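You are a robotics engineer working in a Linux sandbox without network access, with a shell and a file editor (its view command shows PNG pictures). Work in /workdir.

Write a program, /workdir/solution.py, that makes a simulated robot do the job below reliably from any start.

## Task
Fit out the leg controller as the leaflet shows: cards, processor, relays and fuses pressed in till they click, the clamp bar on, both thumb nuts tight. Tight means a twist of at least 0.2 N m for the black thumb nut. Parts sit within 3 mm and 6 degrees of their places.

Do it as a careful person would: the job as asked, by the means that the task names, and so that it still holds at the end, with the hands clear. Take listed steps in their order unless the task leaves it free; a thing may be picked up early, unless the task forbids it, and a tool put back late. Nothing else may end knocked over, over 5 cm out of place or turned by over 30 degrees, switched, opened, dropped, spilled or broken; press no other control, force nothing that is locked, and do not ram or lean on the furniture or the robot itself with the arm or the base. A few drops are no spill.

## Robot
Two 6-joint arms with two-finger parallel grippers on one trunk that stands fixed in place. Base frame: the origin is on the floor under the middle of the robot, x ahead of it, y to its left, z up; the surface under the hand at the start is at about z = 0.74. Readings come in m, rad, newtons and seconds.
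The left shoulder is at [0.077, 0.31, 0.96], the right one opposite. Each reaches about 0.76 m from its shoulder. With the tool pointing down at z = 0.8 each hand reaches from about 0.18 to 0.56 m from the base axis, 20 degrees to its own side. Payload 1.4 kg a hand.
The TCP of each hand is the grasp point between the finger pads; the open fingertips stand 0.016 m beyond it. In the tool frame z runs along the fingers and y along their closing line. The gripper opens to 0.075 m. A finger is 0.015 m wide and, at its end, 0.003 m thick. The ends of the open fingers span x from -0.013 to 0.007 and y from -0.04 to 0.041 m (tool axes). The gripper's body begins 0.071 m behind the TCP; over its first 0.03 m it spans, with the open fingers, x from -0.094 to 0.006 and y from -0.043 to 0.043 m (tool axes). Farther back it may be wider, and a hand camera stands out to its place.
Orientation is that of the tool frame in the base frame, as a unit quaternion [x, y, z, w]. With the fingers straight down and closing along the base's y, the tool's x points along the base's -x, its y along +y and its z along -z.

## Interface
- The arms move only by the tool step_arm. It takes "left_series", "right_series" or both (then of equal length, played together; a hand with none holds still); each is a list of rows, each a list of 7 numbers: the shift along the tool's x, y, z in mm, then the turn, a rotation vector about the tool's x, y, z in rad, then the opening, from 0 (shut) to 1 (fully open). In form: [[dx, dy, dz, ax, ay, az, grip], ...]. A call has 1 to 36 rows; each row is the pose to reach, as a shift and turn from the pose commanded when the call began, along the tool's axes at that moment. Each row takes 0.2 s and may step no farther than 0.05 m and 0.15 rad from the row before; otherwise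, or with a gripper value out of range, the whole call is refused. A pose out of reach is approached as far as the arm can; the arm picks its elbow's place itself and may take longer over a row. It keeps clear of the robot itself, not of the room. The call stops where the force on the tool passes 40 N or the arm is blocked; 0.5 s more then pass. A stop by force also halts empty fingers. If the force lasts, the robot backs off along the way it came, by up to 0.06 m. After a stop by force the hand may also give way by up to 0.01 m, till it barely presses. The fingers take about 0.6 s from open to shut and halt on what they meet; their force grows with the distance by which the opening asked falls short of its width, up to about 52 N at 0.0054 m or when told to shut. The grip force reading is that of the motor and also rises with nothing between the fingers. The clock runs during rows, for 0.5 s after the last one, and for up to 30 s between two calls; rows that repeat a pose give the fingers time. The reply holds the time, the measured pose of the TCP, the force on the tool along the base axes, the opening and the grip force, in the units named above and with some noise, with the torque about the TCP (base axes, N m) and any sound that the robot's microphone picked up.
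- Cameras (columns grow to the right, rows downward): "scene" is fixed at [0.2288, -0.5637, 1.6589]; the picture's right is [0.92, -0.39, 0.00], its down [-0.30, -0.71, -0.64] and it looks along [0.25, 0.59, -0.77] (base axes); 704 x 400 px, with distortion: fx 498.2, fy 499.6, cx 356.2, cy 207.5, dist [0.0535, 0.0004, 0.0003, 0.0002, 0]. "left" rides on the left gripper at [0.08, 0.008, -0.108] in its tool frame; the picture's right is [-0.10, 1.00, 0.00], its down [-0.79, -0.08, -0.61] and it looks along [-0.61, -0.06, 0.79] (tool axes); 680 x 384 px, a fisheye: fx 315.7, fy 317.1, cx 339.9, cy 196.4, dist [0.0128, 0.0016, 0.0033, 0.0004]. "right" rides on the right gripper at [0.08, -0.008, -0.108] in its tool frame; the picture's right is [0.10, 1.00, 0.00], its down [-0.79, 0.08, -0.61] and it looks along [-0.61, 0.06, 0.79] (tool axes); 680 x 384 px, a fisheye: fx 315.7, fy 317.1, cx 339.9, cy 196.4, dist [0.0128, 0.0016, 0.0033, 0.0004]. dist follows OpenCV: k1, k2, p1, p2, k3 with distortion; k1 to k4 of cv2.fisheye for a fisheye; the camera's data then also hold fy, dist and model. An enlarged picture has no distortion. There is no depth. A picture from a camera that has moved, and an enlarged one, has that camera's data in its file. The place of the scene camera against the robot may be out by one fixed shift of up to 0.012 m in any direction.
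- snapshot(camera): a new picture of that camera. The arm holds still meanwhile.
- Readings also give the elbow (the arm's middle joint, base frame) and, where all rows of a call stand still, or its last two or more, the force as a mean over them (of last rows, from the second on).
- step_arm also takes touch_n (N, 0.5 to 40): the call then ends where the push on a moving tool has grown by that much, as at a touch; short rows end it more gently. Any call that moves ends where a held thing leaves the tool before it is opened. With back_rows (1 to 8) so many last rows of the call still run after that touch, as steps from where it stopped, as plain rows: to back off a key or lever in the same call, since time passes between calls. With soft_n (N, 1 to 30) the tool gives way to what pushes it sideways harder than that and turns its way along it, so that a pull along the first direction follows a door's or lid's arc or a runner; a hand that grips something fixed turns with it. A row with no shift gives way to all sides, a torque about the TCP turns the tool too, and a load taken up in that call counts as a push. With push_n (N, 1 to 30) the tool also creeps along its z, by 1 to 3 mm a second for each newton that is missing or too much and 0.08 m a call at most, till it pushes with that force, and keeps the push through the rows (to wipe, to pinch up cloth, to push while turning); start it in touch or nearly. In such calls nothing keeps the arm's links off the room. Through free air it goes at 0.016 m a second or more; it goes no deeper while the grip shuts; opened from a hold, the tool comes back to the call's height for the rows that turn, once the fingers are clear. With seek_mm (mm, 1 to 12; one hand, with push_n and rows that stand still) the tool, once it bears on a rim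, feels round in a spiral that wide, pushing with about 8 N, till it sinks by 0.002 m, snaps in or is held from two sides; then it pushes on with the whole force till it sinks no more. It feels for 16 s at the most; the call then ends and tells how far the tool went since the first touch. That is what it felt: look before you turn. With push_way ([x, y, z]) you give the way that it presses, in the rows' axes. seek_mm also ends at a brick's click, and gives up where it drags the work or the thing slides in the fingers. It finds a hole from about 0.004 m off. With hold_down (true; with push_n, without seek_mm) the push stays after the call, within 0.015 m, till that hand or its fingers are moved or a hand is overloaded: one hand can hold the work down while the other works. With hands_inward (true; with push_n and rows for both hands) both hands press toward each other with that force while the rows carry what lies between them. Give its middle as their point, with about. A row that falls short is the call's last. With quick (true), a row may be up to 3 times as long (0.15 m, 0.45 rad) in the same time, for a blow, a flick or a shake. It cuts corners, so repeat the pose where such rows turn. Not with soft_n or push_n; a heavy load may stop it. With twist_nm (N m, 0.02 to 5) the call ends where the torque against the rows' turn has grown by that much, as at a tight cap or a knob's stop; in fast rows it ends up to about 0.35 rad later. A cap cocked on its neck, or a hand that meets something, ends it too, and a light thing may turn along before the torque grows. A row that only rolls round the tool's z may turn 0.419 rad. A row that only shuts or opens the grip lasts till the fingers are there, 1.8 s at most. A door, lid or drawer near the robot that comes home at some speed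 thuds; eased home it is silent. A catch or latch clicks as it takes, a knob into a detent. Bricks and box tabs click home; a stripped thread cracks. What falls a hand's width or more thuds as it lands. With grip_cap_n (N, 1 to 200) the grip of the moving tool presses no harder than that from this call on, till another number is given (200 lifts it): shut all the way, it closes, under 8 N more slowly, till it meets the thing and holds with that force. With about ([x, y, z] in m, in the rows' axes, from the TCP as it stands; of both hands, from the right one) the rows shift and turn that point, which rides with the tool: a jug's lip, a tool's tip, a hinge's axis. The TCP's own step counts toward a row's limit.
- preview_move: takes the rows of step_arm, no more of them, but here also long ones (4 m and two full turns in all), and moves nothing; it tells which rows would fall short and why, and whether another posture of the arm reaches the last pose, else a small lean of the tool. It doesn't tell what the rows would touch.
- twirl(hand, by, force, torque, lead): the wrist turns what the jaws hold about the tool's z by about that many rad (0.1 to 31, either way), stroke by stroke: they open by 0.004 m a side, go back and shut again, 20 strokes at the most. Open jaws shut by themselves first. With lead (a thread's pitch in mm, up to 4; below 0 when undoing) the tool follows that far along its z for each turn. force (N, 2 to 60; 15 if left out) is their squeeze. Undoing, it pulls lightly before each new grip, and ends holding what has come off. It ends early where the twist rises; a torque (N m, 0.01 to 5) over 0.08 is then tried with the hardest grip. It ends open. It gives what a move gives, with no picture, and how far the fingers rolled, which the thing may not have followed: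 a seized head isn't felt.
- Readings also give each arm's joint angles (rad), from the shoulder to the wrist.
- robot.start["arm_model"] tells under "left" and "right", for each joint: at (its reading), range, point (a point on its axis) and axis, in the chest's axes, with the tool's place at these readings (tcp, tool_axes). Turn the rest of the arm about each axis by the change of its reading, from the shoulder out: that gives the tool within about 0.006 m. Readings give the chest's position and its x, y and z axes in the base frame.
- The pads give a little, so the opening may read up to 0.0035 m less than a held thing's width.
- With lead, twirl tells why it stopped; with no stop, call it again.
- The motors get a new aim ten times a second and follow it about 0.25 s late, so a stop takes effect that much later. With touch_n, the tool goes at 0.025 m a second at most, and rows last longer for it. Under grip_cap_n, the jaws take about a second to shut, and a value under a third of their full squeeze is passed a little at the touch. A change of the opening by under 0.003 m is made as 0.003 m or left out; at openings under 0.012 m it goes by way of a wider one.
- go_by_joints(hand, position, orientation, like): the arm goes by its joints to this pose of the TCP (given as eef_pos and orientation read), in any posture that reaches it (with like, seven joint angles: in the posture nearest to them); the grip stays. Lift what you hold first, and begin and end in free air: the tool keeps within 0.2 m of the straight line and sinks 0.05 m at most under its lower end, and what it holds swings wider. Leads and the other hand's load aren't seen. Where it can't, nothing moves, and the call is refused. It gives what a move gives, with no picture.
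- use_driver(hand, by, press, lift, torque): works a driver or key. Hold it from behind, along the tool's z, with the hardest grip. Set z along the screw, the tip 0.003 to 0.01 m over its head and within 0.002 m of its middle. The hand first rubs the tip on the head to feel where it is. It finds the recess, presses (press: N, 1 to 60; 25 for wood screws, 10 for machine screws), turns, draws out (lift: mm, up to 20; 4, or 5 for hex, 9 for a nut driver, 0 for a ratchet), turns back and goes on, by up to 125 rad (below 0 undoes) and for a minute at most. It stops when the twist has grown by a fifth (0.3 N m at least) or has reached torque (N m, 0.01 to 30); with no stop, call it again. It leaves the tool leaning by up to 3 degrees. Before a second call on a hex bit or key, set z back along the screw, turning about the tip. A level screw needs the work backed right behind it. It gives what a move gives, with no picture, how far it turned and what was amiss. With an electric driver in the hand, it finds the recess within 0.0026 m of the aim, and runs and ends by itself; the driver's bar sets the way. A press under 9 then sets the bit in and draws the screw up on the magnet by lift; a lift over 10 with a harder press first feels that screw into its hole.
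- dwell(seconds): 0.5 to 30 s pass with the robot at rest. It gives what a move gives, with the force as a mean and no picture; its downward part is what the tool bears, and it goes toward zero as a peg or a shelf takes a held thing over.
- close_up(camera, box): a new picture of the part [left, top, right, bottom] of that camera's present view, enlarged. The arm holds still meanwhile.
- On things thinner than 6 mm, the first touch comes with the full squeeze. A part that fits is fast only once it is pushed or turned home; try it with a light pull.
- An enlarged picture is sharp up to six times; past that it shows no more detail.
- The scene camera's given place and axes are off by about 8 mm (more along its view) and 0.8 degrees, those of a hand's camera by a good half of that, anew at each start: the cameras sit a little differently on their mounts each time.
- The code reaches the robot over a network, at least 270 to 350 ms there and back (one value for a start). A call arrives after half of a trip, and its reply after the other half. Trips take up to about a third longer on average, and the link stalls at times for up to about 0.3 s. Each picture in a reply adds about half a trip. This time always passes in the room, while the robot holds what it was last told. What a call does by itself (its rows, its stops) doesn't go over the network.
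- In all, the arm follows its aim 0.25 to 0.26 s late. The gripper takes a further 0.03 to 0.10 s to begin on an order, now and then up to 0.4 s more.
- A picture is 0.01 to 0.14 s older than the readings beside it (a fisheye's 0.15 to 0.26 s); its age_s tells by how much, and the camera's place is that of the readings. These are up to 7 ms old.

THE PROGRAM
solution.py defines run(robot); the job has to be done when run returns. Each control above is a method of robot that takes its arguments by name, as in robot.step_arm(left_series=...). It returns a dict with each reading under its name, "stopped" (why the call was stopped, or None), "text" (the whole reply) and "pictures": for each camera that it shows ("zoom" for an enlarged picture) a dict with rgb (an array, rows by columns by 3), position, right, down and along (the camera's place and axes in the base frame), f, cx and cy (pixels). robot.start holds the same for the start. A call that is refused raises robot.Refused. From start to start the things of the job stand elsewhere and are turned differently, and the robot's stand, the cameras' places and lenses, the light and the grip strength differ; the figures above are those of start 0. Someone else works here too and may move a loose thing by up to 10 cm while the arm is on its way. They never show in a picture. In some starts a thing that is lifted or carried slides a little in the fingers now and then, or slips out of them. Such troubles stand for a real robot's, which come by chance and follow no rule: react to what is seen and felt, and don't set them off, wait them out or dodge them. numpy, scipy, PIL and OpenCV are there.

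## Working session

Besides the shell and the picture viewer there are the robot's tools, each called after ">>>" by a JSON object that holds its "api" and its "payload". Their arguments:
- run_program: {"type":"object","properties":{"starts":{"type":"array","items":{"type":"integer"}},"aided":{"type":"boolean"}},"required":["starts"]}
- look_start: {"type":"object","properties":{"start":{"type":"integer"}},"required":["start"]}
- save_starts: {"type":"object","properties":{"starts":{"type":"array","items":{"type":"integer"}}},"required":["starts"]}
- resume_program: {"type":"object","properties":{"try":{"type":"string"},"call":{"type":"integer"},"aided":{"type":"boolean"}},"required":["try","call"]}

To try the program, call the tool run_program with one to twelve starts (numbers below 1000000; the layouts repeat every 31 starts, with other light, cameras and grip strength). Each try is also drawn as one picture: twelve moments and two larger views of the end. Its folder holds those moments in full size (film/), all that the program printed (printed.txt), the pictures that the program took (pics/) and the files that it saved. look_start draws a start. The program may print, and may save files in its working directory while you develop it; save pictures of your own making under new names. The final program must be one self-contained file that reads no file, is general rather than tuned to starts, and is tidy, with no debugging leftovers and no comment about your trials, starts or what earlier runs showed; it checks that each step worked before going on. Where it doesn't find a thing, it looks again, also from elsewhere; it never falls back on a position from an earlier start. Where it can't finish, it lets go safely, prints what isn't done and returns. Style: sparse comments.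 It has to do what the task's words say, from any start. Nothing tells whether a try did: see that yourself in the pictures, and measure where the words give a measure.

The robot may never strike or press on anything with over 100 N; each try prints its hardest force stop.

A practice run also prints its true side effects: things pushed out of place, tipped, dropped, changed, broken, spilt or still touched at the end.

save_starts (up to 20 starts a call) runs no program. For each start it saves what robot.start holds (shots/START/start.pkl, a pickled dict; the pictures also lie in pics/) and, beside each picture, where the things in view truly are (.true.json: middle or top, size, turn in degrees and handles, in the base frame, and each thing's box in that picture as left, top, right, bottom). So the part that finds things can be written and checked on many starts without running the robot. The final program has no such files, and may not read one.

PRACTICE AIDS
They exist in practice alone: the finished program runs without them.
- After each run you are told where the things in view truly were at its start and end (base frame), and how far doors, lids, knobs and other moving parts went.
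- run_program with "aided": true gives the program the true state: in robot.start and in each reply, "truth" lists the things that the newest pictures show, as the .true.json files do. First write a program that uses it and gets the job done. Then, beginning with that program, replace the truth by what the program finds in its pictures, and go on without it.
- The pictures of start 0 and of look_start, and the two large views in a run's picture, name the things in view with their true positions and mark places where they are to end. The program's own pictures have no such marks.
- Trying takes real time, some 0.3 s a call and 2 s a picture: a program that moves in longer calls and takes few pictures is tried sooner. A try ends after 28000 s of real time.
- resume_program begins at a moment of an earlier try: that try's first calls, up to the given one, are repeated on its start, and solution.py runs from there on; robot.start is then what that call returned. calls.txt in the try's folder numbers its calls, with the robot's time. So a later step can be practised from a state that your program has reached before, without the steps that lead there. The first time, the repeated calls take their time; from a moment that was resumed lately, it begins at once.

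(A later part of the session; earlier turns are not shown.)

```bash
cd /workdir && cat src/60_moves.py src/65_hands.py
```

```text
# ---------------------------------------------------------------- getting about, and looking round

PARKED = {hand: ik(hand, pose(DOWN, [270, SIDE[hand] * 450, 980]))[0] for hand in HANDS}
UNKNOWN = Model([box((350, 800), (-600, 600), (TABLE, TABLE + STUD_TOP), 'mat')])
SURVEY = [(500, 30), (430, 110), (610, 110), (610, 300), (430, 300), (430, 490), (610, 490)]


class Scout:
    def __init__(self, robot):
        self.robot, self.world = robot, World()
        self.arms = [Arm(robot, hand, self.world.estimate) for hand in HANDS]
        self.failed = {kind: [] for kind in KINDS}
        self.random = np.random.default_rng(0)
        self.surveyed, self.trouble = False, None

    def other(self, arm):
        return self.arms[1 - self.arms.index(arm)]

    def release(self, arm):
        part, arm.part = arm.part, None
        if part:
            part.T, part.arm = part.pose, None

    def lose(self, part, how):
        if part.arm:
            self.release(part.arm)
        self.world.parts.remove(part)
        raise Lost(f'the {part.kind.name} {how}', part.centre)

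    def heights(self, *without):
        things = self.world.things([*without, *(arm.part for arm in self.arms)])
        return Heights(things if self.world.parts else things + [(UNKNOWN, np.eye(4))])

    def cloud(self, arm, poses):
        """Points on the hand and on its load, at each tool pose."""
        pts = hand_at(poses, max(arm.gap, arm.opening), HAND_POINTS)
        return np.concatenate([pts, spread(poses @ arm.part.held, arm.part.model.wire(8.0))], 1) if arm.part else pts

    def apart(self, arm, poses):
        """How far the hand and its load are from the other hand and its load, at each tool pose."""
        other = self.other(arm)
        theirs = spread(np.linalg.inv(poses), self.cloud(other, other.pose[None])[0])
        mine = apply(inv(other.pose), self.cloud(arm, poses))
        return np.min([d.min(1) for d in hand_distance(mine, other.gap) + hand_distance(theirs, arm.gap)], axis=0)

    def clearances(self, arm, heights, way):
        """How far the hand and its load stay from everything, along a way through joint readings."""
        qs = np.vstack([np.linspace(a, b, int(np.abs(b - a).max() / 0.04) + 2) for a, b in zip(way, way[1:])])
        poses = np.array([arm.pose_at(q) for q in qs])
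        pts, other = self.cloud(arm, poses), self.other(arm)
        theirs = arm_links(other.hand, other.q[None]), self.cloud(other, other.pose[None])
        free = [np.minimum(heights.above(pts, 14), pts[..., 0] - 90).min(1), self.apart(arm, poses),
                arms_apart(arm_links(arm.hand, qs), pts, *theirs)]
        return np.min(free, axis=0), poses[:, :3, 3]

    def travel(self, arm, goal, hold=3):
        """Go to the given joint readings, over and round all that is in the way."""
        heights, start, up = self.heights(), ik(arm.hand, arm.aim)[0], np.array([0, -1.0, 0, 0, 0, 0])
        ways = [[start, goal]]
        for d in (0.12, 0.25, 0.45):
            ways += [[start, (start + goal) / 2 + d * up, goal], [start, start + d * up, goal + d * up, goal]]
        back = [arm.joints_at(backed(arm.pose_at(q), 60)) for q in (start, goal)]
        (out, _), (back_in, _) = [(q, m) if m > 0 else (end, 0) for (q, m), end in zip(back, (start, goal))]
        for d in (0, 0.25, 0.45):
            ways.append([start, out, out + d * up, back_in + d * up, back_in, goal])
        ways.append([start, out, out + 0.3 * up, PARKED[arm.hand], back_in + 0.3 * up, back_in, goal])
        shortfalls = []
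        for way in ways:
            free, path = self.clearances(arm, heights, way)
            need = np.minimum.reduce([np.full(len(free), 22.0)] + [
                free[k] - 2 + 0.2 * np.linalg.norm(path - path[k], axis=1) for k in (0, -1)])
            shortfalls.append((need - free).max())
            if shortfalls[-1] <= 0:
                break
        DEBUG and len(shortfalls) > 1 and print('      way', np.round(shortfalls))
        if min(shortfalls) > 14 or free[-1] < -12:
            raise Trouble(f'the {arm.hand} arm has no free way')
        arm.sweep(ways[int(np.argmin(shortfalls))][1:], hold)

    def go(self, arm, T, hold=3):
        q, margin = arm.joints_at(T)
        if margin < -0.02:
            raise Trouble(f'a place is out of the {arm.hand} arm\'s reach')
        self.travel(arm, q, hold)

    def park(self, arm):
        if np.abs(arm.q - PARKED[arm.hand]).max() > 0.15:
            self.travel(arm, PARKED[arm.hand], hold=0)

    def look(self, arm, point=None, radius=None):
        view = arm.look(point, radius)
        self.world.take_bearings(view)
        return view

    def view_of(self, point, distance, radius=None, earlier=(), arms=None):
        """Take a picture of a place with the free hand that is best put for it."""
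        heights, eyes = self.heights(), [view.T[:3, 3] for view in earlier]
        options = [(*vantage(arm, heights, point, distance, eyes), arm) for arm in arms or self.arms if not arm.part]
        q, _, arm = min(options, key=lambda o: o[1] - 0.005 * SIDE[o[2].hand] * point[1])
        if q is None:
            raise Trouble('a place cannot be looked at')
        self.park(self.other(arm))
        arm.opening = FULL_GAP
        self.travel(arm, q)
        return self.look(arm, point, radius) if radius else self.look(arm)

    def ready(self):
        """Learn where each camera sits, and clear the table."""
        unsure = [arm for arm in self.arms if not arm.calibrate()]
        for arm in self.arms:
            self.park(arm)
        for arm in unsure:
            for x, y in SURVEY[::-1]:
                self.view_of(np.array([x, SIDE[arm.hand] * y, TABLE]), 320, arms=[arm])
                if arm.calibrate():
                    break
            self.park(arm)

    def survey(self):
        """Look over the whole bench, each time from other places, and note what is found."""
        world, views, wander = self.world, [], 50 * self.surveyed
        self.surveyed = True
        for arm in sorted(self.arms, key=lambda a: -np.abs(a.q - PARKED[a.hand]).max()):
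            for k, (x, y) in enumerate(SURVEY):
                point = np.append([x, SIDE[arm.hand] * y] + wander * self.random.uniform(-1, 1, 2), TABLE + 15)
                views.append(self.view_of(point, 320 if k else 370, earlier=views[-1:] * (wander > 0), arms=[arm]))
                for board in (CARD_BOARD, FUSE_BOARD):
                    if arm.settled and board not in world.estimate.found:
                        world.find_mark(board, views[-1])
        if not all(arm.settled for arm in self.arms):
            raise Trouble('the chassis was not found')
        world.estimate.fix(CHASSIS)
        world.review(views)
        if not world.fixtures:
            world.find_leaflet(views)
        world.refresh(views)
        world.find_parts(views, *BENCH)

    def search_near(self, point, reach):
        views = []
        for x, y in ((-1, 0), (0, 1), (1, 0), (0, -1)):
            views.append(self.view_of(np.append(point[:2] + 0.4 * reach * np.array([x, y]), TABLE + 15),
                                      200 + reach, earlier=views))
        self.world.refresh(views)
        self.world.find_parts(views, point[:2] - reach - 40, point[:2] + reach + 40)

    def inspect(self, part):
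        """Look at a loose part closely from several sides, till it is sure how it lies."""
        world, views, kind = self.world, [], part.kind
        centre = part.centre
        while len(views) < 2 or (len(views) < 4 and (found.score < 0.35 or found.doubt > 0.88)):
            views.append(self.view_of(centre, 170 + part.model.radius, 45 + part.model.radius, views))
            if len(views) > 1:
                others = world.things([part], centre, 50 + part.model.radius)
                if kind is BARS:
                    found = world.refine(kind, part.T, views, others, 8)
                    found.doubt = 0
                else:
                    found = world.recognise(kind, centre, views, others, [part.T])
                DEBUG and print('    inspect', kind.name, round(found.score, 2), round(found.doubt, 2), fmt(found.T), round(kind.turn(found.T, part.T) / DEG), (found.centre - centre).round(1))
                if found.score < 0.1:
                    break
        if found.score < 0.22:
            self.lose(part, 'is not where it was')
        part.T, part.score = found.T, found.score
        world.refresh(views, [part])
        world.find_parts(views, centre[:2] - 70, centre[:2] + 70)
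# ---------------------------------------------------------------- taking, handing on and letting go

WITHDRAWAL = (1, 3, 6, 10, 15, 21, 28, 36, 45, 55)
MOST_SLIDE = 38.0


class Handler(Scout):
    def surroundings(self, part, arm):
        """What may hide or border on a part, as this arm's camera sees it."""
        other = self.other(arm)
        hands = [(gripper_model(round(other.gap * 2) / 2), other.pose)] * (norm(other.pose[:3, 3] - part.centre) < 250)
        return self.world.things([part], part.centre, 90 + part.model.radius) + hands

    def sight(self, part, T, view, error, play=(0.5, 0.5, 0.33)):
        """The part's pose in a view, if it is near T; T itself where too little of it shows."""
        model, others = part.model, self.surroundings(part, view.arm)
        turn, faint = 0.7 if part.arm else [0.25, 0.25, 1.5], None
        for starts, reach in (([T], error), (around(T, view, 7), 8), (around(T, view, 14), 9)):
            fit = best_fit(model, starts, [view], others, reach, held=stiffness(turn, reach * np.array(play)))
            share, area = overlap(model, fit.T, part.kind.colours[0], view, others)
            DEBUG and print('    sight', round(fit.quality, 2), round(fit.seen), round(share, 2), round(area), (fit.centre - apply(T, model.centre)).round(1), round(part.kind.turn(fit.T, T) / DEG, 1))
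            score, found = fit.quality * (0.5 + 0.5 * share) * (fit.seen > 10), between(T, fit.T, min(fit.seen / 30, 1))
            if score > 0.3:
                return found
            if area < 60 and fit.seen < 60:
                return T
            if faint is None and score > 0.19 and norm(fit.centre - apply(T, model.centre)) < 7:
                faint = found
        if not part.arm:
            self.lose(part, 'is not where it was')
        if faint is None:
            raise Trouble(f'the {part.kind.name} does not show as expected')
        return faint

    def close_in(self, arm, part, T, grasp, way, error):
        """Bring the open fingers round a part that is near the pose T, by sight; gives its pose."""
        kind, radius = part.kind, 75 + part.model.radius
        T = self.sight(part, T, self.look(arm, (T @ grasp.T)[:3, 3], radius), error)
        arm.glide(shifted(T @ grasp.T, 22 * way), 13, 5, within=2.5, tries=1)
        T = self.sight(part, T, self.look(arm, (T @ grasp.T)[:3, 3], radius), 2.5)
        goal = T @ grasp.T
        arm.glide(goal, 8, 3, within=1.2)
        miss = arm.pose[:3, 3] - goal[:3, 3]
        DEBUG and print('    miss', (miss @ goal[:3, :3]).round(1))
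        if norm(miss) > 4.5:
            raise Trouble(f'the fingers did not get round the {kind.name}')
        return T

    def shut_on(self, arm, part, T, grasp):
        """Shut the fingers on a part at the pose T, which they set square and in their middle."""
        arm.grip(0)
        DEBUG and print('    shut', round(arm.gap, 1), grasp.width)
        if arm.gap < 0.4 * grasp.width:
            raise Trouble(f'the fingers missed the {part.kind.name}')
        if arm.gap > (grasp.width + 0.4 if part.arm else max(part.kind.widths) + 2):
            raise Trouble(f'the fingers do not lie flat on the {part.kind.name}')
        held, planned = inv(arm.pose) @ T, inv(grasp.T)
        held = turned(held, np.cross(held[:3, :3] @ grasp.T[:3, 1], EY), np.zeros(3))
        held[1, 3] = planned[1, 3]
        part.arm, part.held, part.width, arm.part = arm, held, grasp.width, part

    def track(self, part, view, fresh=False):
        """Follow a part that may have slid between the fingers; gives how well it then fits the view."""
        kind, tool, others = part.kind, part.arm.pose, self.surroundings(part, part.arm)
        x, y, z = tool[:3, :3].T
        error = 2.5 if fresh else 1.5
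        along = np.outer(y, y)
        across = np.eye(3) - along
        ray = unit(across @ (part.centre - view.T[:3, 3]))
        sliding = error ** 2 * (across - 0.8 * np.outer(ray, ray)) + 0.4 ** 2 * along

        def loosely(turn):
            turning = (0.15 * DEG) ** 2 * across + (turn * DEG) ** 2 * along
            return np.linalg.inv(np.block([[turning, 0 * along], [0 * along, sliding]]))

        def fitted(T, reach, held):
            fit = fit_pose(part.model, T, [view], others, reach, held)
            return self.world.score(kind, fit, others), fit

        unmoved, first = fitted(part.pose, 1.2, stiffness(0.3, 0.3))
        score, fit = fitted(part.pose, 2.5, loosely(0.4))
        moved = fitted(part.pose, 2.5, loosely(3 * error))
        if moved[0] > score + 0.035:
            score, fit = moved
        if score < 0.35:
            starts = [shifted(turned(part.pose, y * a * DEG, tool[:3, 3] + 8 * z), d)
                      for a in (0, -18, 18) for d in (0, -7 * x, 7 * x, -7 * z, 7 * z)]
            moved = max((fitted(start, 5, loosely(3 * error)) for start in starts), key=lambda found: found[0])
            if moved[0] > max(1.3 * score + 0.06, 0.3):
                score, fit = moved
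        better = score > max(unmoved + (0 if fresh else 0.06 + 3 / (first.seen + 1)), 0.15)
        DEBUG and print('    hold', round(unmoved, 2), round(score, 2), round(fit.seen), fmt(inv(part.pose) @ fit.T) if better else '', round(part.arm.gap, 1))
        if better:
            part.held = kind.squared(inv(tool) @ fit.T, norm(kind.skew(part.held)))
        return max(score, unmoved)

    def check_hold(self, part, fresh=False):
        """See, in free air, whether and how the part sits in the fingers."""
        arm, kind, world = part.arm, part.kind, self.world
        if arm.empty:
            self.lose(part, 'has left the fingers')
        view = self.look(arm, arm.pose[:3, 3], 50 + part.model.radius)
        score = self.track(part, view, fresh)
        as_thick = part.width - 3.6 < arm.gap < part.width + 0.4
        if kind is not BARS and (not as_thick or fresh and score < 0.42):
            others = self.surroundings(part, arm)
            found = world.recognise(kind, part.centre, [view], others, [part.pose])
            held = inv(arm.pose) @ found.T
            if found.score > max(1.3 * score + 0.08, 0.42 if as_thick else 0.25) and norm(kind.skew(held)) < 0.25 and \
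                    found.support > world.refine(kind, part.pose, [view], others).support:
                DEBUG and print('    rehold', round(found.score, 2), fmt(inv(part.pose) @ found.T))
                square = fit_pose(part.model, arm.pose @ kind.squared(held), [view], others, 1.2, stiffness(0.3, 1))
                fits = world.score(kind, square, others) > 0.8 * found.score
                part.held, score = inv(arm.pose) @ square.T if fits else held, found.score
        if not as_thick:
            part.width = arm.gap + 1
            if score < 0.25:
                raise Awkward(f'the {kind.name} sits askew in the fingers')

    def let_go(self, arm, width, distance=40):
        """Open the fingers a little and draw them away."""
        arm.relax()
        self.release(arm)
        arm.grip(width + 2 * RELEASE)
        start = arm.pose
        self.withdraw(arm, way_up(start), distance)

    def withdraw(self, arm, way, distance, hold=0):
        """Draw the hand straight away, as far as the arm can without coming to its full stretch."""
        steps = np.array([d for d in WITHDRAWAL if d < distance] + [distance])
        q, margin = arm.joints(slid(arm.pose, steps[:, None] * way))
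        q = q[(margin > -0.03) & ((q[:, 2] > min(0.55, arm.q[2])) | (steps < 25))]
        aims = [fk(arm.hand, joints)[0] for joints in q] or [arm.aim]
        arm.play(aims + aims[-1:] * hold)

    def part_hands(self):
        """Draw two hands apart that are close together, by a way that the robot's own guard lets pass."""
        if self.apart(self.arms[0], self.arms[0].pose[None])[0] > 25:
            return
        heights, options = self.heights(), []
        for arm, hand, k in itertools.product(self.arms, self.arms, range(12)):
            way = hand.pose[:3, :3] @ rot(EY * k * math.pi / 6) @ EZ
            poses = slid(arm.pose, np.array(WITHDRAWAL)[:, None] * way)
            gaps = np.minimum(self.apart(arm, poses), heights.above(self.cloud(arm, poses)).min(1))
            if arm.joints(poses)[1].min() > -0.03 and gaps[-1] > gaps[0] + 5:
                options.append((min(gaps.min(), 3) + 0.03 * min(gaps[-1], 40), arm, poses))
        for _, arm, poses in sorted(options, key=lambda option: -option[0]):
            aims = [arm.command(T) for T in poses]
            if arm.allows(aims):
                DEBUG and print('    parted', arm.hand, round(_, 1), fmt(inv(arm.pose) @ poses[-1]))
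                return arm.play(aims + aims[-1:])

    def pick(self, part, arm, grasp):
        goal = part.T @ grasp.T
        way = way_up(goal)
        stand_off = pick_costs(arm, self.heights(part), goal[None], np.array([grasp.width]))[1][0]
        part.tried.append(goal)
        self.park(self.other(arm))
        arm.opening = min(grasp.width + 2 * stand_off, FULL_GAP)
        self.go(arm, shifted(goal, 45 * way))
        part.T = self.close_in(arm, part, part.T, grasp, way, 4)
        self.shut_on(arm, part, part.T, grasp)
        start = arm.pose
        board = None if self.lifts(arm) else self.work_loose(part, start)
        self.withdraw(arm, EZ, 30, hold=3)
        self.check_hold(part, fresh=True)
        if board is not None:
            self.search_near(self.world.estimate.place(board)[:3, 3], 130)

    def lifts(self, arm):
        """Raise a part a little; False if more than its own weight hangs on the hand."""
        self.withdraw(arm, EZ, 22, hold=4)
        DEBUG and print('    lifted', arm.force, arm.lead)
        return arm.force[2] > -2.6

    def work_loose(self, part, start):
        """Lower a part that has caught on something to the tool pose `start` and twist it free; gives that thing."""
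        arm, world, wire = part.arm, self.world, part.model.wire(1.0)
        foot = apply(start @ part.held, wire[wire[:, 2] < wire[:, 2].min() + 5])
        foot = foot[foot[:, 2] > foot[:, 2].min() + 2]
        board, place = min(world.marks(), key=lambda mark: mark[0].distance(apply(inv(mark[1]), foot)).min())
        at = foot[board.distance(apply(inv(place), foot)).argmin()]
        world.estimate.loosen(board, 6, 5)
        for turn in np.array([25, -25, 45, -45]) * DEG:
            arm.push(start, 0, at)
            T = turned(shifted(start, 3 * EZ), turn * EZ, at)
            DEBUG and print('    twist', turn / DEG, at, arm.joints_at(T)[1])
            if arm.joints_at(T)[1] > 0:
                arm.push(T, 0, at)
                if self.lifts(arm):
                    return board
        arm.push(start, 0, at)
        self.let_go(arm, part.width)
        raise Trouble(f'the {part.kind.name} is caught')

    def drag(self, part):
        """Slide a part, with the fingertips on its top, to a handier place; gives whether that could be tried."""
        heights, top = self.heights(part), apply(part.T, part.kind.body)
        top -= Heights([(part.model, part.T)]).above(top) * EZ
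        for shift in free_shifts(self.arms, heights, part)[:20]:
            arm, T = fingertip_pose(self.arms, heights, top, shift)
            if arm:
                break
        else:
            return False
        DEBUG and print('    drag', arm.hand, top.round(), shift.round(), fmt(T))
        self.park(self.other(arm))
        arm.opening = 0.0
        self.go(arm, shifted(T, 35 * EZ))
        for height, stride in ((12, 9), (2, 5)):
            before = part.centre
            part.T = self.sight(part, part.T, self.look(arm, top, 100), 4)
            T, top = shifted(T, part.centre - before), top + part.centre - before
            arm.glide(shifted(T, height * EZ), stride, 3, within=2)
        gone = arm.tow(T, shift, 5, top)
        self.withdraw(arm, EZ, 35)
        part.T, part.tried = shifted(part.T, gone), []
        return True

    def handy_place(self):
        """Where the chassis should stand: a little nearer if a seat is hard to reach and there is room."""
        world, worst = self.world, hardest_seat(self.arms, self.world.chassis)
        options = [(worst - 3, world.chassis)]
        if worst > 7:
            fixed = Heights(world.things([CHASSIS, *world.parts]))
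            loose = Heights([(p.model, p.T) for p in world.parts if not world.over_chassis(p.centre)])
            wire = apply(world.chassis, CHASSIS.wire(4.0)) + EZ
            for a in (0, -10, 10, -25, 25):
                shift = rot(EZ * a * DEG) @ [-MOST_SLIDE, 0, 0]
                way, T = wire + np.linspace(0.3, 1, 5)[:, None, None] * shift, shifted(world.chassis, shift)
                if fixed.above(way, 2).min() > 0:
                    options.append((hardest_seat(self.arms, T) + 3 * (loose.above(way, 3).min() < 0), T))
        return min(options, key=lambda option: option[0])[1][:3, 3]

    def slide_chassis(self):
        """Draw the chassis to its handy place by one of its card slots."""
        world = self.world
        for _ in range(3):
            start, shift = world.chassis, self.handy_place - world.chassis[:3, 3]
            if norm(shift) < 7:
                return
            riders = [p for p in world.parts if world.over_chassis(p.centre)]
            arm, grip = slot_grip(self.arms, self.heights(), start, shift)
            DEBUG and print('  slide', arm.hand, shift.round(1), fmt(grip))
            self.park(self.other(arm))
            arm.opening = SLOT_WIDTH + 10
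            self.go(arm, shifted(start @ grip, 45 * EZ))
            for height, stride in ((22, 13), (0, 8)):
                self.look(arm, (start @ grip)[:3, 3], 100)
                arm.glide(shifted(world.chassis @ grip, height * EZ), stride, 4, within=1.5)
            arm.grip(0)
            DEBUG and print('    shut', round(arm.gap, 1))
            if SLOT_WIDTH - 3.6 < arm.gap < SLOT_WIDTH + 0.5:
                T = arm.pose
                try:
                    arm.tow(T, shift, -4, T[:3, 3], lead=75)
                finally:
                    world.estimate.slide((arm.pose - T)[:2, 3])
            self.let_go(arm, SLOT_WIDTH)
            views = []
            for _ in range(3):
                views.append(self.view_of(world.chassis[:3, 3], 280, earlier=views))
            for part in riders:
                part.T = world.chassis @ inv(start) @ part.T
            DEBUG and print('    slid', fmt(start), fmt(world.chassis))

    def hand_over(self, part, grasp, T):
        giver, taker = part.arm, self.other(part.arm)
        self.park(taker)
        self.go(giver, T @ inv(part.held))
        before, width = part.held, part.width
        self.check_hold(part)
        if norm(apply(inv(before) @ part.held, part.model.centre) - part.model.centre) > 1.5:
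            return
        goal = part.pose @ grasp.T
        taker.opening = min(grasp.width + 2 * RELEASE, FULL_GAP)
        self.failed[part.kind].append((taker.hand, grasp.T))
        self.go(taker, backed(goal, 55))
        try:
            T = self.close_in(taker, part, part.pose, grasp, -goal[:3, 2], 6)
            self.shut_on(taker, part, T, grasp)
        except Trouble:
            taker.grip(grasp.width + 2 * RELEASE)
            self.withdraw(taker, -taker.pose[:3, 2], 55)
            raise
        self.failed[part.kind].pop()
        giver.part = None
        giver.grip(width + 2 * RELEASE)
        self.withdraw(giver, -giver.pose[:3, 2], 55)
        self.park(giver)
        taker.play([taker.aim])
        self.check_hold(part, fresh=True)

    def set_down(self, part):
        """Lay a held part on a clear spot of the table, on a side that it stays on if that can be."""
        arm, kind, heights = part.arm, part.kind, self.heights()
        wire = kind.model.wire(4.0)
        spots = np.array(list(itertools.product(range(360, 620, 20), range(-440, 441, 20), [TABLE + 1])), float)
        lying, costs = [], []
        for way in kind.tumbled(np.eye(4)) + [pose(DOWN) @ part.held]:
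            pts = apply(way, wire)
            foot = pts[pts[:, 2] < pts[:, 2].min() + 1.2]
            T = shifted(way, -apply(way, kind.body) * [1, 1, 0] - pts[:, 2].min() * EZ)
            lying += [pose(rot(EZ * k * math.pi / 6)) @ T for k in range(12)]
            shaky = np.ptp(foot[:, :2], axis=0).min() < 0.25 * np.ptp(pts[:, 2])
            costs += [4 * shaky + (way[2, 2] < 0.9)] * 12
        for room, lift in itertools.product((60, 30, 10), (0, 5, 10)):
            ring = np.array([(r * math.cos(a), r * math.sin(a), 0) for a in np.arange(24) * math.pi / 12
                             for r in np.linspace(0, min(kind.model.radius, 36) + room, 8)])
            clear = spots[heights.above(spots[:, None] + ring, 8).min(1) > 0]
            clear = clear[np.argsort(np.linalg.norm(clear - [440, SIDE[arm.hand] * 120, TABLE], axis=1))[:60:3]]
            if len(clear):
                places = np.array([shifted(T, spot + lift * EZ) for spot in clear for T in lying])
                poses, pts = places @ inv(part.held), spread(places, wire[::5])
                cost = pick_costs(arm, heights, poses, np.full(len(poses), part.width))[0] + np.tile(costs, len(clear))
                cost[(heights.above(pts, 14).min(1) < 0) | (pts[..., 0].min(1) < 325)] = np.inf
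                if np.isfinite(cost.min()):
                    goal = poses[cost.argmin()]
                    self.park(self.other(arm))
                    self.go(arm, shifted(goal, 45 * EZ))
                    arm.glide(shifted(goal, -EZ), 12, 4, within=1.5)
                    self.let_go(arm, part.width)
                    part.tried = []
                    return
        raise Trouble(f'there is no place to lay the {kind.name}')
```

```bash
cd /workdir && cat src/70_job.py src/80_run.py
```

```text
# ---------------------------------------------------------------- the job

class Fitter(Handler):
    def free_seats(self, kind):
        taken = [p.seat[:3, 3] for p in self.world.parts if p.seat is not None]
        return [seat for seat in kind.seats if all(norm(seat[:3, 3] - t) > 1 for t in taken)]

    def route(self, part, seats):
        return Route(self.arms, self.heights(part), part.kind, [self.world.chassis @ seat for seat in seats],
                     self.failed[part.kind])

    def choose(self, kind):
        """The loose part of that kind that is to be fitted next, looked at closely."""
        world = self.world
        for _ in range(2):
            if not world.loose(kind):
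                self.survey()
        if not world.loose(kind):
            raise Trouble(f'no {kind.name} was found')
        part = min(world.loose(kind), key=lambda p: (not world.over_chassis(p.centre), len(p.tried), -p.centre[2]))
        self.inspect(part)
        return part

    def fetch(self, part, seats):
        for drags_left in (2, 1, 0):
            heights = self.heights(part)
            part.T = heights.settled(part.model, part.T)
            arm, grasp = self.route(part, seats).start(part, heights, part.tried)
            DEBUG and print('  plan', part.kind.name, arm and (arm.hand, fmt(grasp.T), float(grasp.width), fmt(part.T @ grasp.T)))
            if (arm and len(part.tried) < 3) or not (drags_left and self.drag(part)):
                break
            self.inspect(part)
        if arm is None:
            part.tried.append(np.eye(4))
            raise Trouble(f'the {part.kind.name} cannot be gripped')
        self.pick(part, arm, grasp)

    def bring(self, part, seats):
        """Hand the part on till it is held so that it can go onto a seat; gives that seat."""
        kind = part.kind
        route = self.route(part, seats)
        for _ in range(8):
            if norm(kind.skew(part.held)) > 0.26:
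                break
            T = inv(part.held)
            lever = norm((T[:3, 3] + 8 * T[:3, 2])[:2] * (1 - T[:2, 1] ** 2))
            hold = Grasps(T[None], *np.array([[part.width], [0], [lever], [0]]))
            direct = np.minimum(route.seat_costs(part.arm, hold), route.seat_costs(part.arm, hold, 3) + 2)[:, :, 0]
            direct += route.shunning(part.arm, hold)
            cost, _, grasp, place = route.handover(part.arm, hold, direct.min())
            DEBUG and print('  bring', part.arm.hand, round(direct.min(), 1), round(cost, 1), grasp is not None and (fmt(grasp.T), fmt(place)))
            if grasp is not None:
                self.hand_over(part, grasp, place)
            elif np.isfinite(cost):
                i, k = np.unravel_index(direct.argmin(), direct.shape)
                part.held = part.held @ inv(kind.symmetries[k])
                return seats[i]
            else:
                break
        raise Awkward(f'the {kind.name} is held awkwardly')

    def tool_at(self, part, seat, offset):
        return self.world.chassis @ seat @ pose(None, offset) @ inv(part.held)

    def to_seat(self, part, seat):
        """The part's pose in its seat's frame."""
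        return part.kind.nearest(inv(self.world.chassis @ seat) @ part.pose, np.eye(4))

    def stands_in(self, part, seat):
        T = self.to_seat(part, seat)
        return norm(T[:2, 3]) < 3.5 and -4 < T[2, 3] < part.kind.travel - 1.5 and angle(T[:3, :3], np.eye(3)) < 10 * DEG

    def watch(self, part, seat, track=True):
        """Look how the held part stands to its seat; gives its offset."""
        if part.arm.empty:
            self.lose(part, 'has left the fingers')
        view = self.look(part.arm, apply(self.world.chassis @ seat, [0, 0, 10]), 80 + part.model.radius)
        if track:
            self.track(part, view)
        DEBUG and print('    offset', fmt(self.to_seat(part, seat)))
        return self.to_seat(part, seat)[:3, 3]

    def hover(self, part, seat):
        self.park(self.other(part.arm))
        self.go(part.arm, self.tool_at(part, seat, [0, 0, part.kind.travel + 25]))
        self.watch(part, seat)

    def land(self, part, seat, aside):
        """Lower the part into its seat's mouth, or lightly onto the rim."""
        arm, top = part.arm, part.kind.travel
        arm.glide(self.tool_at(part, seat, [*aside, top + 10]), 9, 4, within=2.5, tries=1)
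        self.watch(part, seat)
        arm.glide(self.tool_at(part, seat, [*aside, top + 2]), 4.5, 2, within=1.2)
        arm.glide(self.tool_at(part, seat, [*aside, top - 2]), 2.2, 2, tries=0)
        self.world.estimate.touch()
        DEBUG and print('    landed', fmt(self.to_seat(part, seat)), aside)

    def bear(self, part, seat, offset, force):
        part.arm.push(self.tool_at(part, seat, offset), force, (self.world.chassis @ seat)[:3, 3])

    def lift_off(self, part, seat):
        """Raise the part from its seat; False if the seat holds on to it."""
        part.arm.relax()
        x, y, _ = self.to_seat(part, seat)[:3, 3]
        return part.arm.glide(self.tool_at(part, seat, [x, y, part.kind.travel + 14]), 6, 3, tries=0)

    def enter(self, part, seat, aside, drifts):
        """Bear on the part, and feel round if need be; gives whether it has sunk into its slots.

        If it stays on the rim, how far it has drifted from where it seemed to land is added to `drifts`.
        """
        arm, kind, heights, landed = part.arm, part.kind, [], self.to_seat(part, seat)[:2, 3]
        for feeling in (False, True):
            self.bear(part, seat, [*aside, kind.travel - 2], 8)
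            if feeling:
                arm.feel(10, 3 if kind is PROCESSORS else 4)
            else:
                arm.relax()
            *off, height = self.watch(part, seat, track=False)
            beside = abs(off[0]) > 3 and height < 2.5
            if 'snap' in arm.heard or (norm(off) < 5 and -4 < height < kind.mouth and not beside):
                return True
            if height < -6:
                raise Awkward(f'the {kind.name} is not held as it seemed')
            if norm(off) > 6 or beside:
                return False
            heights.append(height)
            drifts.append(off - landed)
        self.rests_at(part, min(heights) - kind.travel + 0.3)
        return False

    def rests_at(self, part, excess):
        """A part on the rim that seems too high is farther from the camera than it looked."""
        way = unit((part.arm.pose @ part.arm.mount)[:3, 3] - part.centre)
        shift = np.clip(excess * way[2] / (way[2] ** 2 + 0.15), -3, 3)
        DEBUG and print('    rests', round(excess, 1), round(shift, 1))
        part.held = inv(part.arm.pose) @ shifted(part.pose, -shift * way)

    def press(self, arm, T, at):
        """Push harder and harder till a click is heard; gives whether it was."""
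        for force in (13, 16, 19, 22, 25):
            if 'snap' in arm.heard or not arm.thrust(T, force, at):
                break
            DEBUG and print('    press', force, fmt(inv(T) @ arm.pose))
        arm.relax()
        return 'snap' in arm.heard

    def plug_in(self, part, seat):
        """Set the part into its slots and press it; gives whether it has clicked."""
        arm, aside, drifts = part.arm, np.zeros(2), [np.zeros(2)]
        arm.heard = ''
        for attempt in range(5):
            self.land(part, seat, aside)
            if self.enter(part, seat, aside, drifts):
                if self.press(arm, self.tool_at(part, seat, [0, 0, 1]), (self.world.chassis @ seat)[:3, 3]):
                    return True
                if self.watch(part, seat)[2] < part.kind.mouth - 0.7 and self.stands_in(part, seat):
                    return False
            if not self.lift_off(part, seat):
                return False
            aside = self.random.uniform(-1, 1, 2) * [1.0, 1.8] * min(attempt / 3, 1)
            aside -= np.clip(np.mean(drifts, 0), -2, 2)
        raise Awkward(f'the {part.kind.name} does not find its slots')

    def push_home(self, part, seat):
        """Press a part that stands in its slots with the shut fingertips; gives whether it has clicked."""
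        rise = max(self.to_seat(part, seat)[2, 3], 0)
        crown = apply(self.world.chassis @ seat, part.kind.crown)
        arm, T = fingertip_pose(self.arms, self.heights(part), crown)
        if arm is None:
            raise Trouble(f'the {part.kind.name} cannot be pressed from above')
        self.park(self.other(arm))
        arm.opening, arm.heard = 0.0, ''
        self.go(arm, shifted(T, (rise + 30) * EZ))
        for height, stride in ((12, 9), (2, 5)):
            self.look(arm, crown, 100)
            arm.glide(shifted(T, (rise + height) * EZ), stride, 3, within=2)
        self.world.estimate.touch()
        arm.push(shifted(T, rise * EZ), 8, crown)
        clicked = self.press(arm, shifted(T, EZ), crown)
        self.withdraw(arm, EZ, 35)
        return clicked

    def lay_bar(self, part, seat):
        """Put the bar down over both studs."""
        arm = part.arm
        for aside in (0, 0, 2.5, -2.5, 5, -5):
            self.land(part, seat, [aside, 0])
            arm.feel(8, 3)
            height = self.watch(part, seat)[2]
            if 3 < height < part.kind.travel - 4:
                self.bear(part, seat, [0, 0, 0], 6)
                height = self.watch(part, seat)[2]
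                arm.relax()
            ends = apply(self.to_seat(part, seat), [(x, 0, 0) for x, _ in POSTS])
            if height < 7 and ends[:, 2].max() < 11:
                return
            self.withdraw(arm, EZ, part.kind.travel + 22 - min(ends[:, 2]))
        self.failed[BARS].append((arm.hand, inv(part.held)))
        raise Trouble('the clamp bar does not go over the studs')

    def start_nut(self, part, seat):
        """Slip a nut over the end of its stud."""
        arm, aside = part.arm, np.zeros(2)
        for _ in range(4):
            self.land(part, seat, aside)
            self.bear(part, seat, [*aside, part.kind.travel - 2], 5)
            arm.feel(8, 3)
            *off, height = self.watch(part, seat, track=False)
            if (norm(off) < 3.5 and 0 < height < part.kind.travel - 2.5) or not self.lift_off(part, seat):
                return
            aside = self.random.uniform(-1.2, 1.2, 2)
        raise Awkward('the thumb nut does not go onto its stud')

    def nut_height(self, part, seat, arm):
        """Look how high a nut stands on its stud."""
        self.world.estimate.touch()
        view = self.look(arm, part.centre, 100)
        rise = self.to_seat(part, seat)[2, 3]
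        part.T = self.sight(part, self.world.chassis @ seat @ pose(None, rise * EZ), view, 3, (0.2, 0.2, 1))
        if not self.stands_in(part, seat):
            raise Trouble('the thumb nut is not on its stud')
        DEBUG and print('    nut', fmt(self.to_seat(part, seat)))
        return self.to_seat(part, seat)[2, 3]

    def wrench(self, arm, aims):
        """Turn step by step with the full grip, till the twist has come up to the mark twice; gives the twists."""
        arm.grip(0)
        twists = []
        for T in aims:
            if arm.send([T] * 3):
                break
            twists.append(arm.twist)
            if sum(twist > NUT_TWIST for twist in twists) == 2:
                break
        DEBUG and print('    twists', np.round(twists, 2).tolist())
        return np.array(twists)

    def tighten(self, part, seat):
        """Run a nut down with a grip that slips at the end, then pull it tight; gives whether it is."""
        arm, stroke = nut_strokes(self.arms, self.heights(part), self.world.chassis @ seat)
        stroke, rise = inv(self.world.chassis @ seat) @ stroke, self.to_seat(part, seat)[2, 3]
        drop = PITCH * (len(stroke) - 1) * STROKE_STEP / (2 * math.pi)
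        DEBUG and print('    tighten', arm.hand, len(stroke), fmt(stroke[0]))

        def poses(lift=0):
            return self.world.chassis @ seat @ pose(None, (max(rise - 1, 0) + lift) * EZ) @ stroke

        self.park(self.other(arm))
        arm.opening = NUT_WIDTH + 18
        self.go(arm, poses(40)[0])
        rise = first_rise = self.nut_height(part, seat, arm)
        arm.glide(poses(15)[0], 9, 4, within=2.5, tries=1)
        down = tight = slipped = False
        for k in range(int((first_rise + 4) / drop) + 4):
            if k % 3 == 0 or slipped:
                rise = self.nut_height(part, seat, arm)
            if not arm.glide(poses()[0], 8, 3, within=1.5):
                raise Trouble('the fingers did not get round the thumb nut')
            aims = [arm.command(T) for T in poses()]
            if down or k * drop > first_rise + 2:
                twists = self.wrench(arm, aims[1:] + aims[-1:] * 2)
                down = twists[-2:].sum() > 2 * FREE_TWIST
                tight = (twists > NUT_TWIST).sum() == 2 and twists[1:].min() > FREE_TWIST
            else:
                arm.grip(0, cap=25)
                down = bool(arm.send(aims + aims[-1:] * 2)) or arm.twist > FREE_TWIST
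                DEBUG and print('    stroke', k, round(rise, 1), round(arm.gap, 1), arm.twist, down)
            slipped = arm.gap < NUT_WIDTH - 4
            down |= slipped
            arm.relax()
            if slipped:
                self.withdraw(arm, EZ, 20)
            arm.grip(NUT_WIDTH + 18)
            if tight:
                break
            rise -= drop * (not down)
            turn = int(np.argmin([angle(T[:3, :3], arm.aim[:3, :3]) for T in aims]))
            back = [arm.command(T) for T in poses(20 * slipped)[turn::-1]]
            arm.play(back + back[-1:])
        self.withdraw(arm, EZ, 30)
        return tight and self.nut_height(part, seat, arm) < 2.8

    def finish(self, part, seats):
        """Bring home a part that has been left standing in one of the seats; gives whether it is home now."""
        kind = part.kind
        for seat in seats:
            DEBUG and norm(self.to_seat(part, seat)[:3, 3]) < 30 and print('  stands', fmt(self.to_seat(part, seat)))
            if self.stands_in(part, seat):
                if kind is BARS:
                    home = np.abs(apply(self.to_seat(part, seat), [(x, 0, 0) for x, _ in POSTS])[:, 2]).max() < 5.5
                elif kind is NUTS:
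                    home = self.tighten(part, seat)
                else:
                    home = self.push_home(part, seat)
                    if not home:
                        self.inspect(part)
                        home = norm(self.to_seat(part, seat)[:3, 3]) < 1.5
                part.seat = seat if home else None
        return part.seat is not None

    def fit(self, kind):
        """Put one part of that kind in its place."""
        seats = self.free_seats(kind)
        part = next((arm.part for arm in self.arms if arm.part), None) or self.choose(kind)
        if not part.arm:
            if self.finish(part, seats):
                return
            self.fetch(part, seats)
        seat = self.bring(part, seats)
        self.hover(part, seat)
        clicked = {BARS: self.lay_bar, NUTS: self.start_nut}.get(kind, self.plug_in)(part, seat)
        if clicked:
            part.seat = seat
        self.let_go(part.arm, part.width)
        if not clicked:
            self.inspect(part)
            if not self.finish(part, seats):
                raise Trouble(f'the {kind.name} is not home')

    def regain(self, trouble, start_over):
        """Bring the hands into free air and find out how things stand."""
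        for arm in self.arms:
            arm.relax()
            if not arm.part and arm.opening < arm.gap - 1:
                arm.grip(arm.gap + 2 * RELEASE)
        self.part_hands()
        for arm in self.arms:
            if self.heights().above(self.cloud(arm, arm.pose[None]), 14).min() < 12:
                self.withdraw(arm, EZ if arm.part else way_up(arm.pose), 40, hold=2)
        if isinstance(trouble, Lost):
            self.search_near(trouble.point, 110)
        for part in [arm.part for arm in self.arms if arm.part]:
            if start_over or isinstance(trouble, Awkward):
                self.failed[part.kind].append((part.arm.hand, inv(part.held)))
                self.set_down(part)
            else:
                self.check_hold(part)

    def clear_away(self):
        """Lay down whatever is still held, and draw both hands back."""
        for arm in self.arms:
            if arm.part:
                self.set_down(arm.part)
        for arm in self.arms:
            self.park(arm)

    def persist(self, action, *args):
        """Do a step, and try again after whatever goes wrong; gives whether it is done."""
        for attempt in range(18):
            try:
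                if self.trouble:
                    self.regain(self.trouble, attempt % 5 == 4)
                    self.trouble = None
                action(*args)
                return True
            except Exception as error:
                DEBUG and print('TROUBLE', type(error).__name__, error, '' if isinstance(error, Trouble) else traceback.format_exc()[-700:])
                self.trouble = error
        print('Giving up:', self.trouble)
        return False
def run(robot):
    fitter = Fitter(robot)
    left = [kind for kind in KINDS for _ in kind.seats]
    if fitter.persist(fitter.ready) and fitter.persist(fitter.survey):
        fitter.persist(fitter.slide_chassis)
        while left and fitter.persist(fitter.fit, left[0]):
            left.pop(0)
    fitter.persist(fitter.clear_away)
    print('Not done: ' + ', '.join(kind.name for kind in left) if left else 'The leg controller is fitted out.')
```

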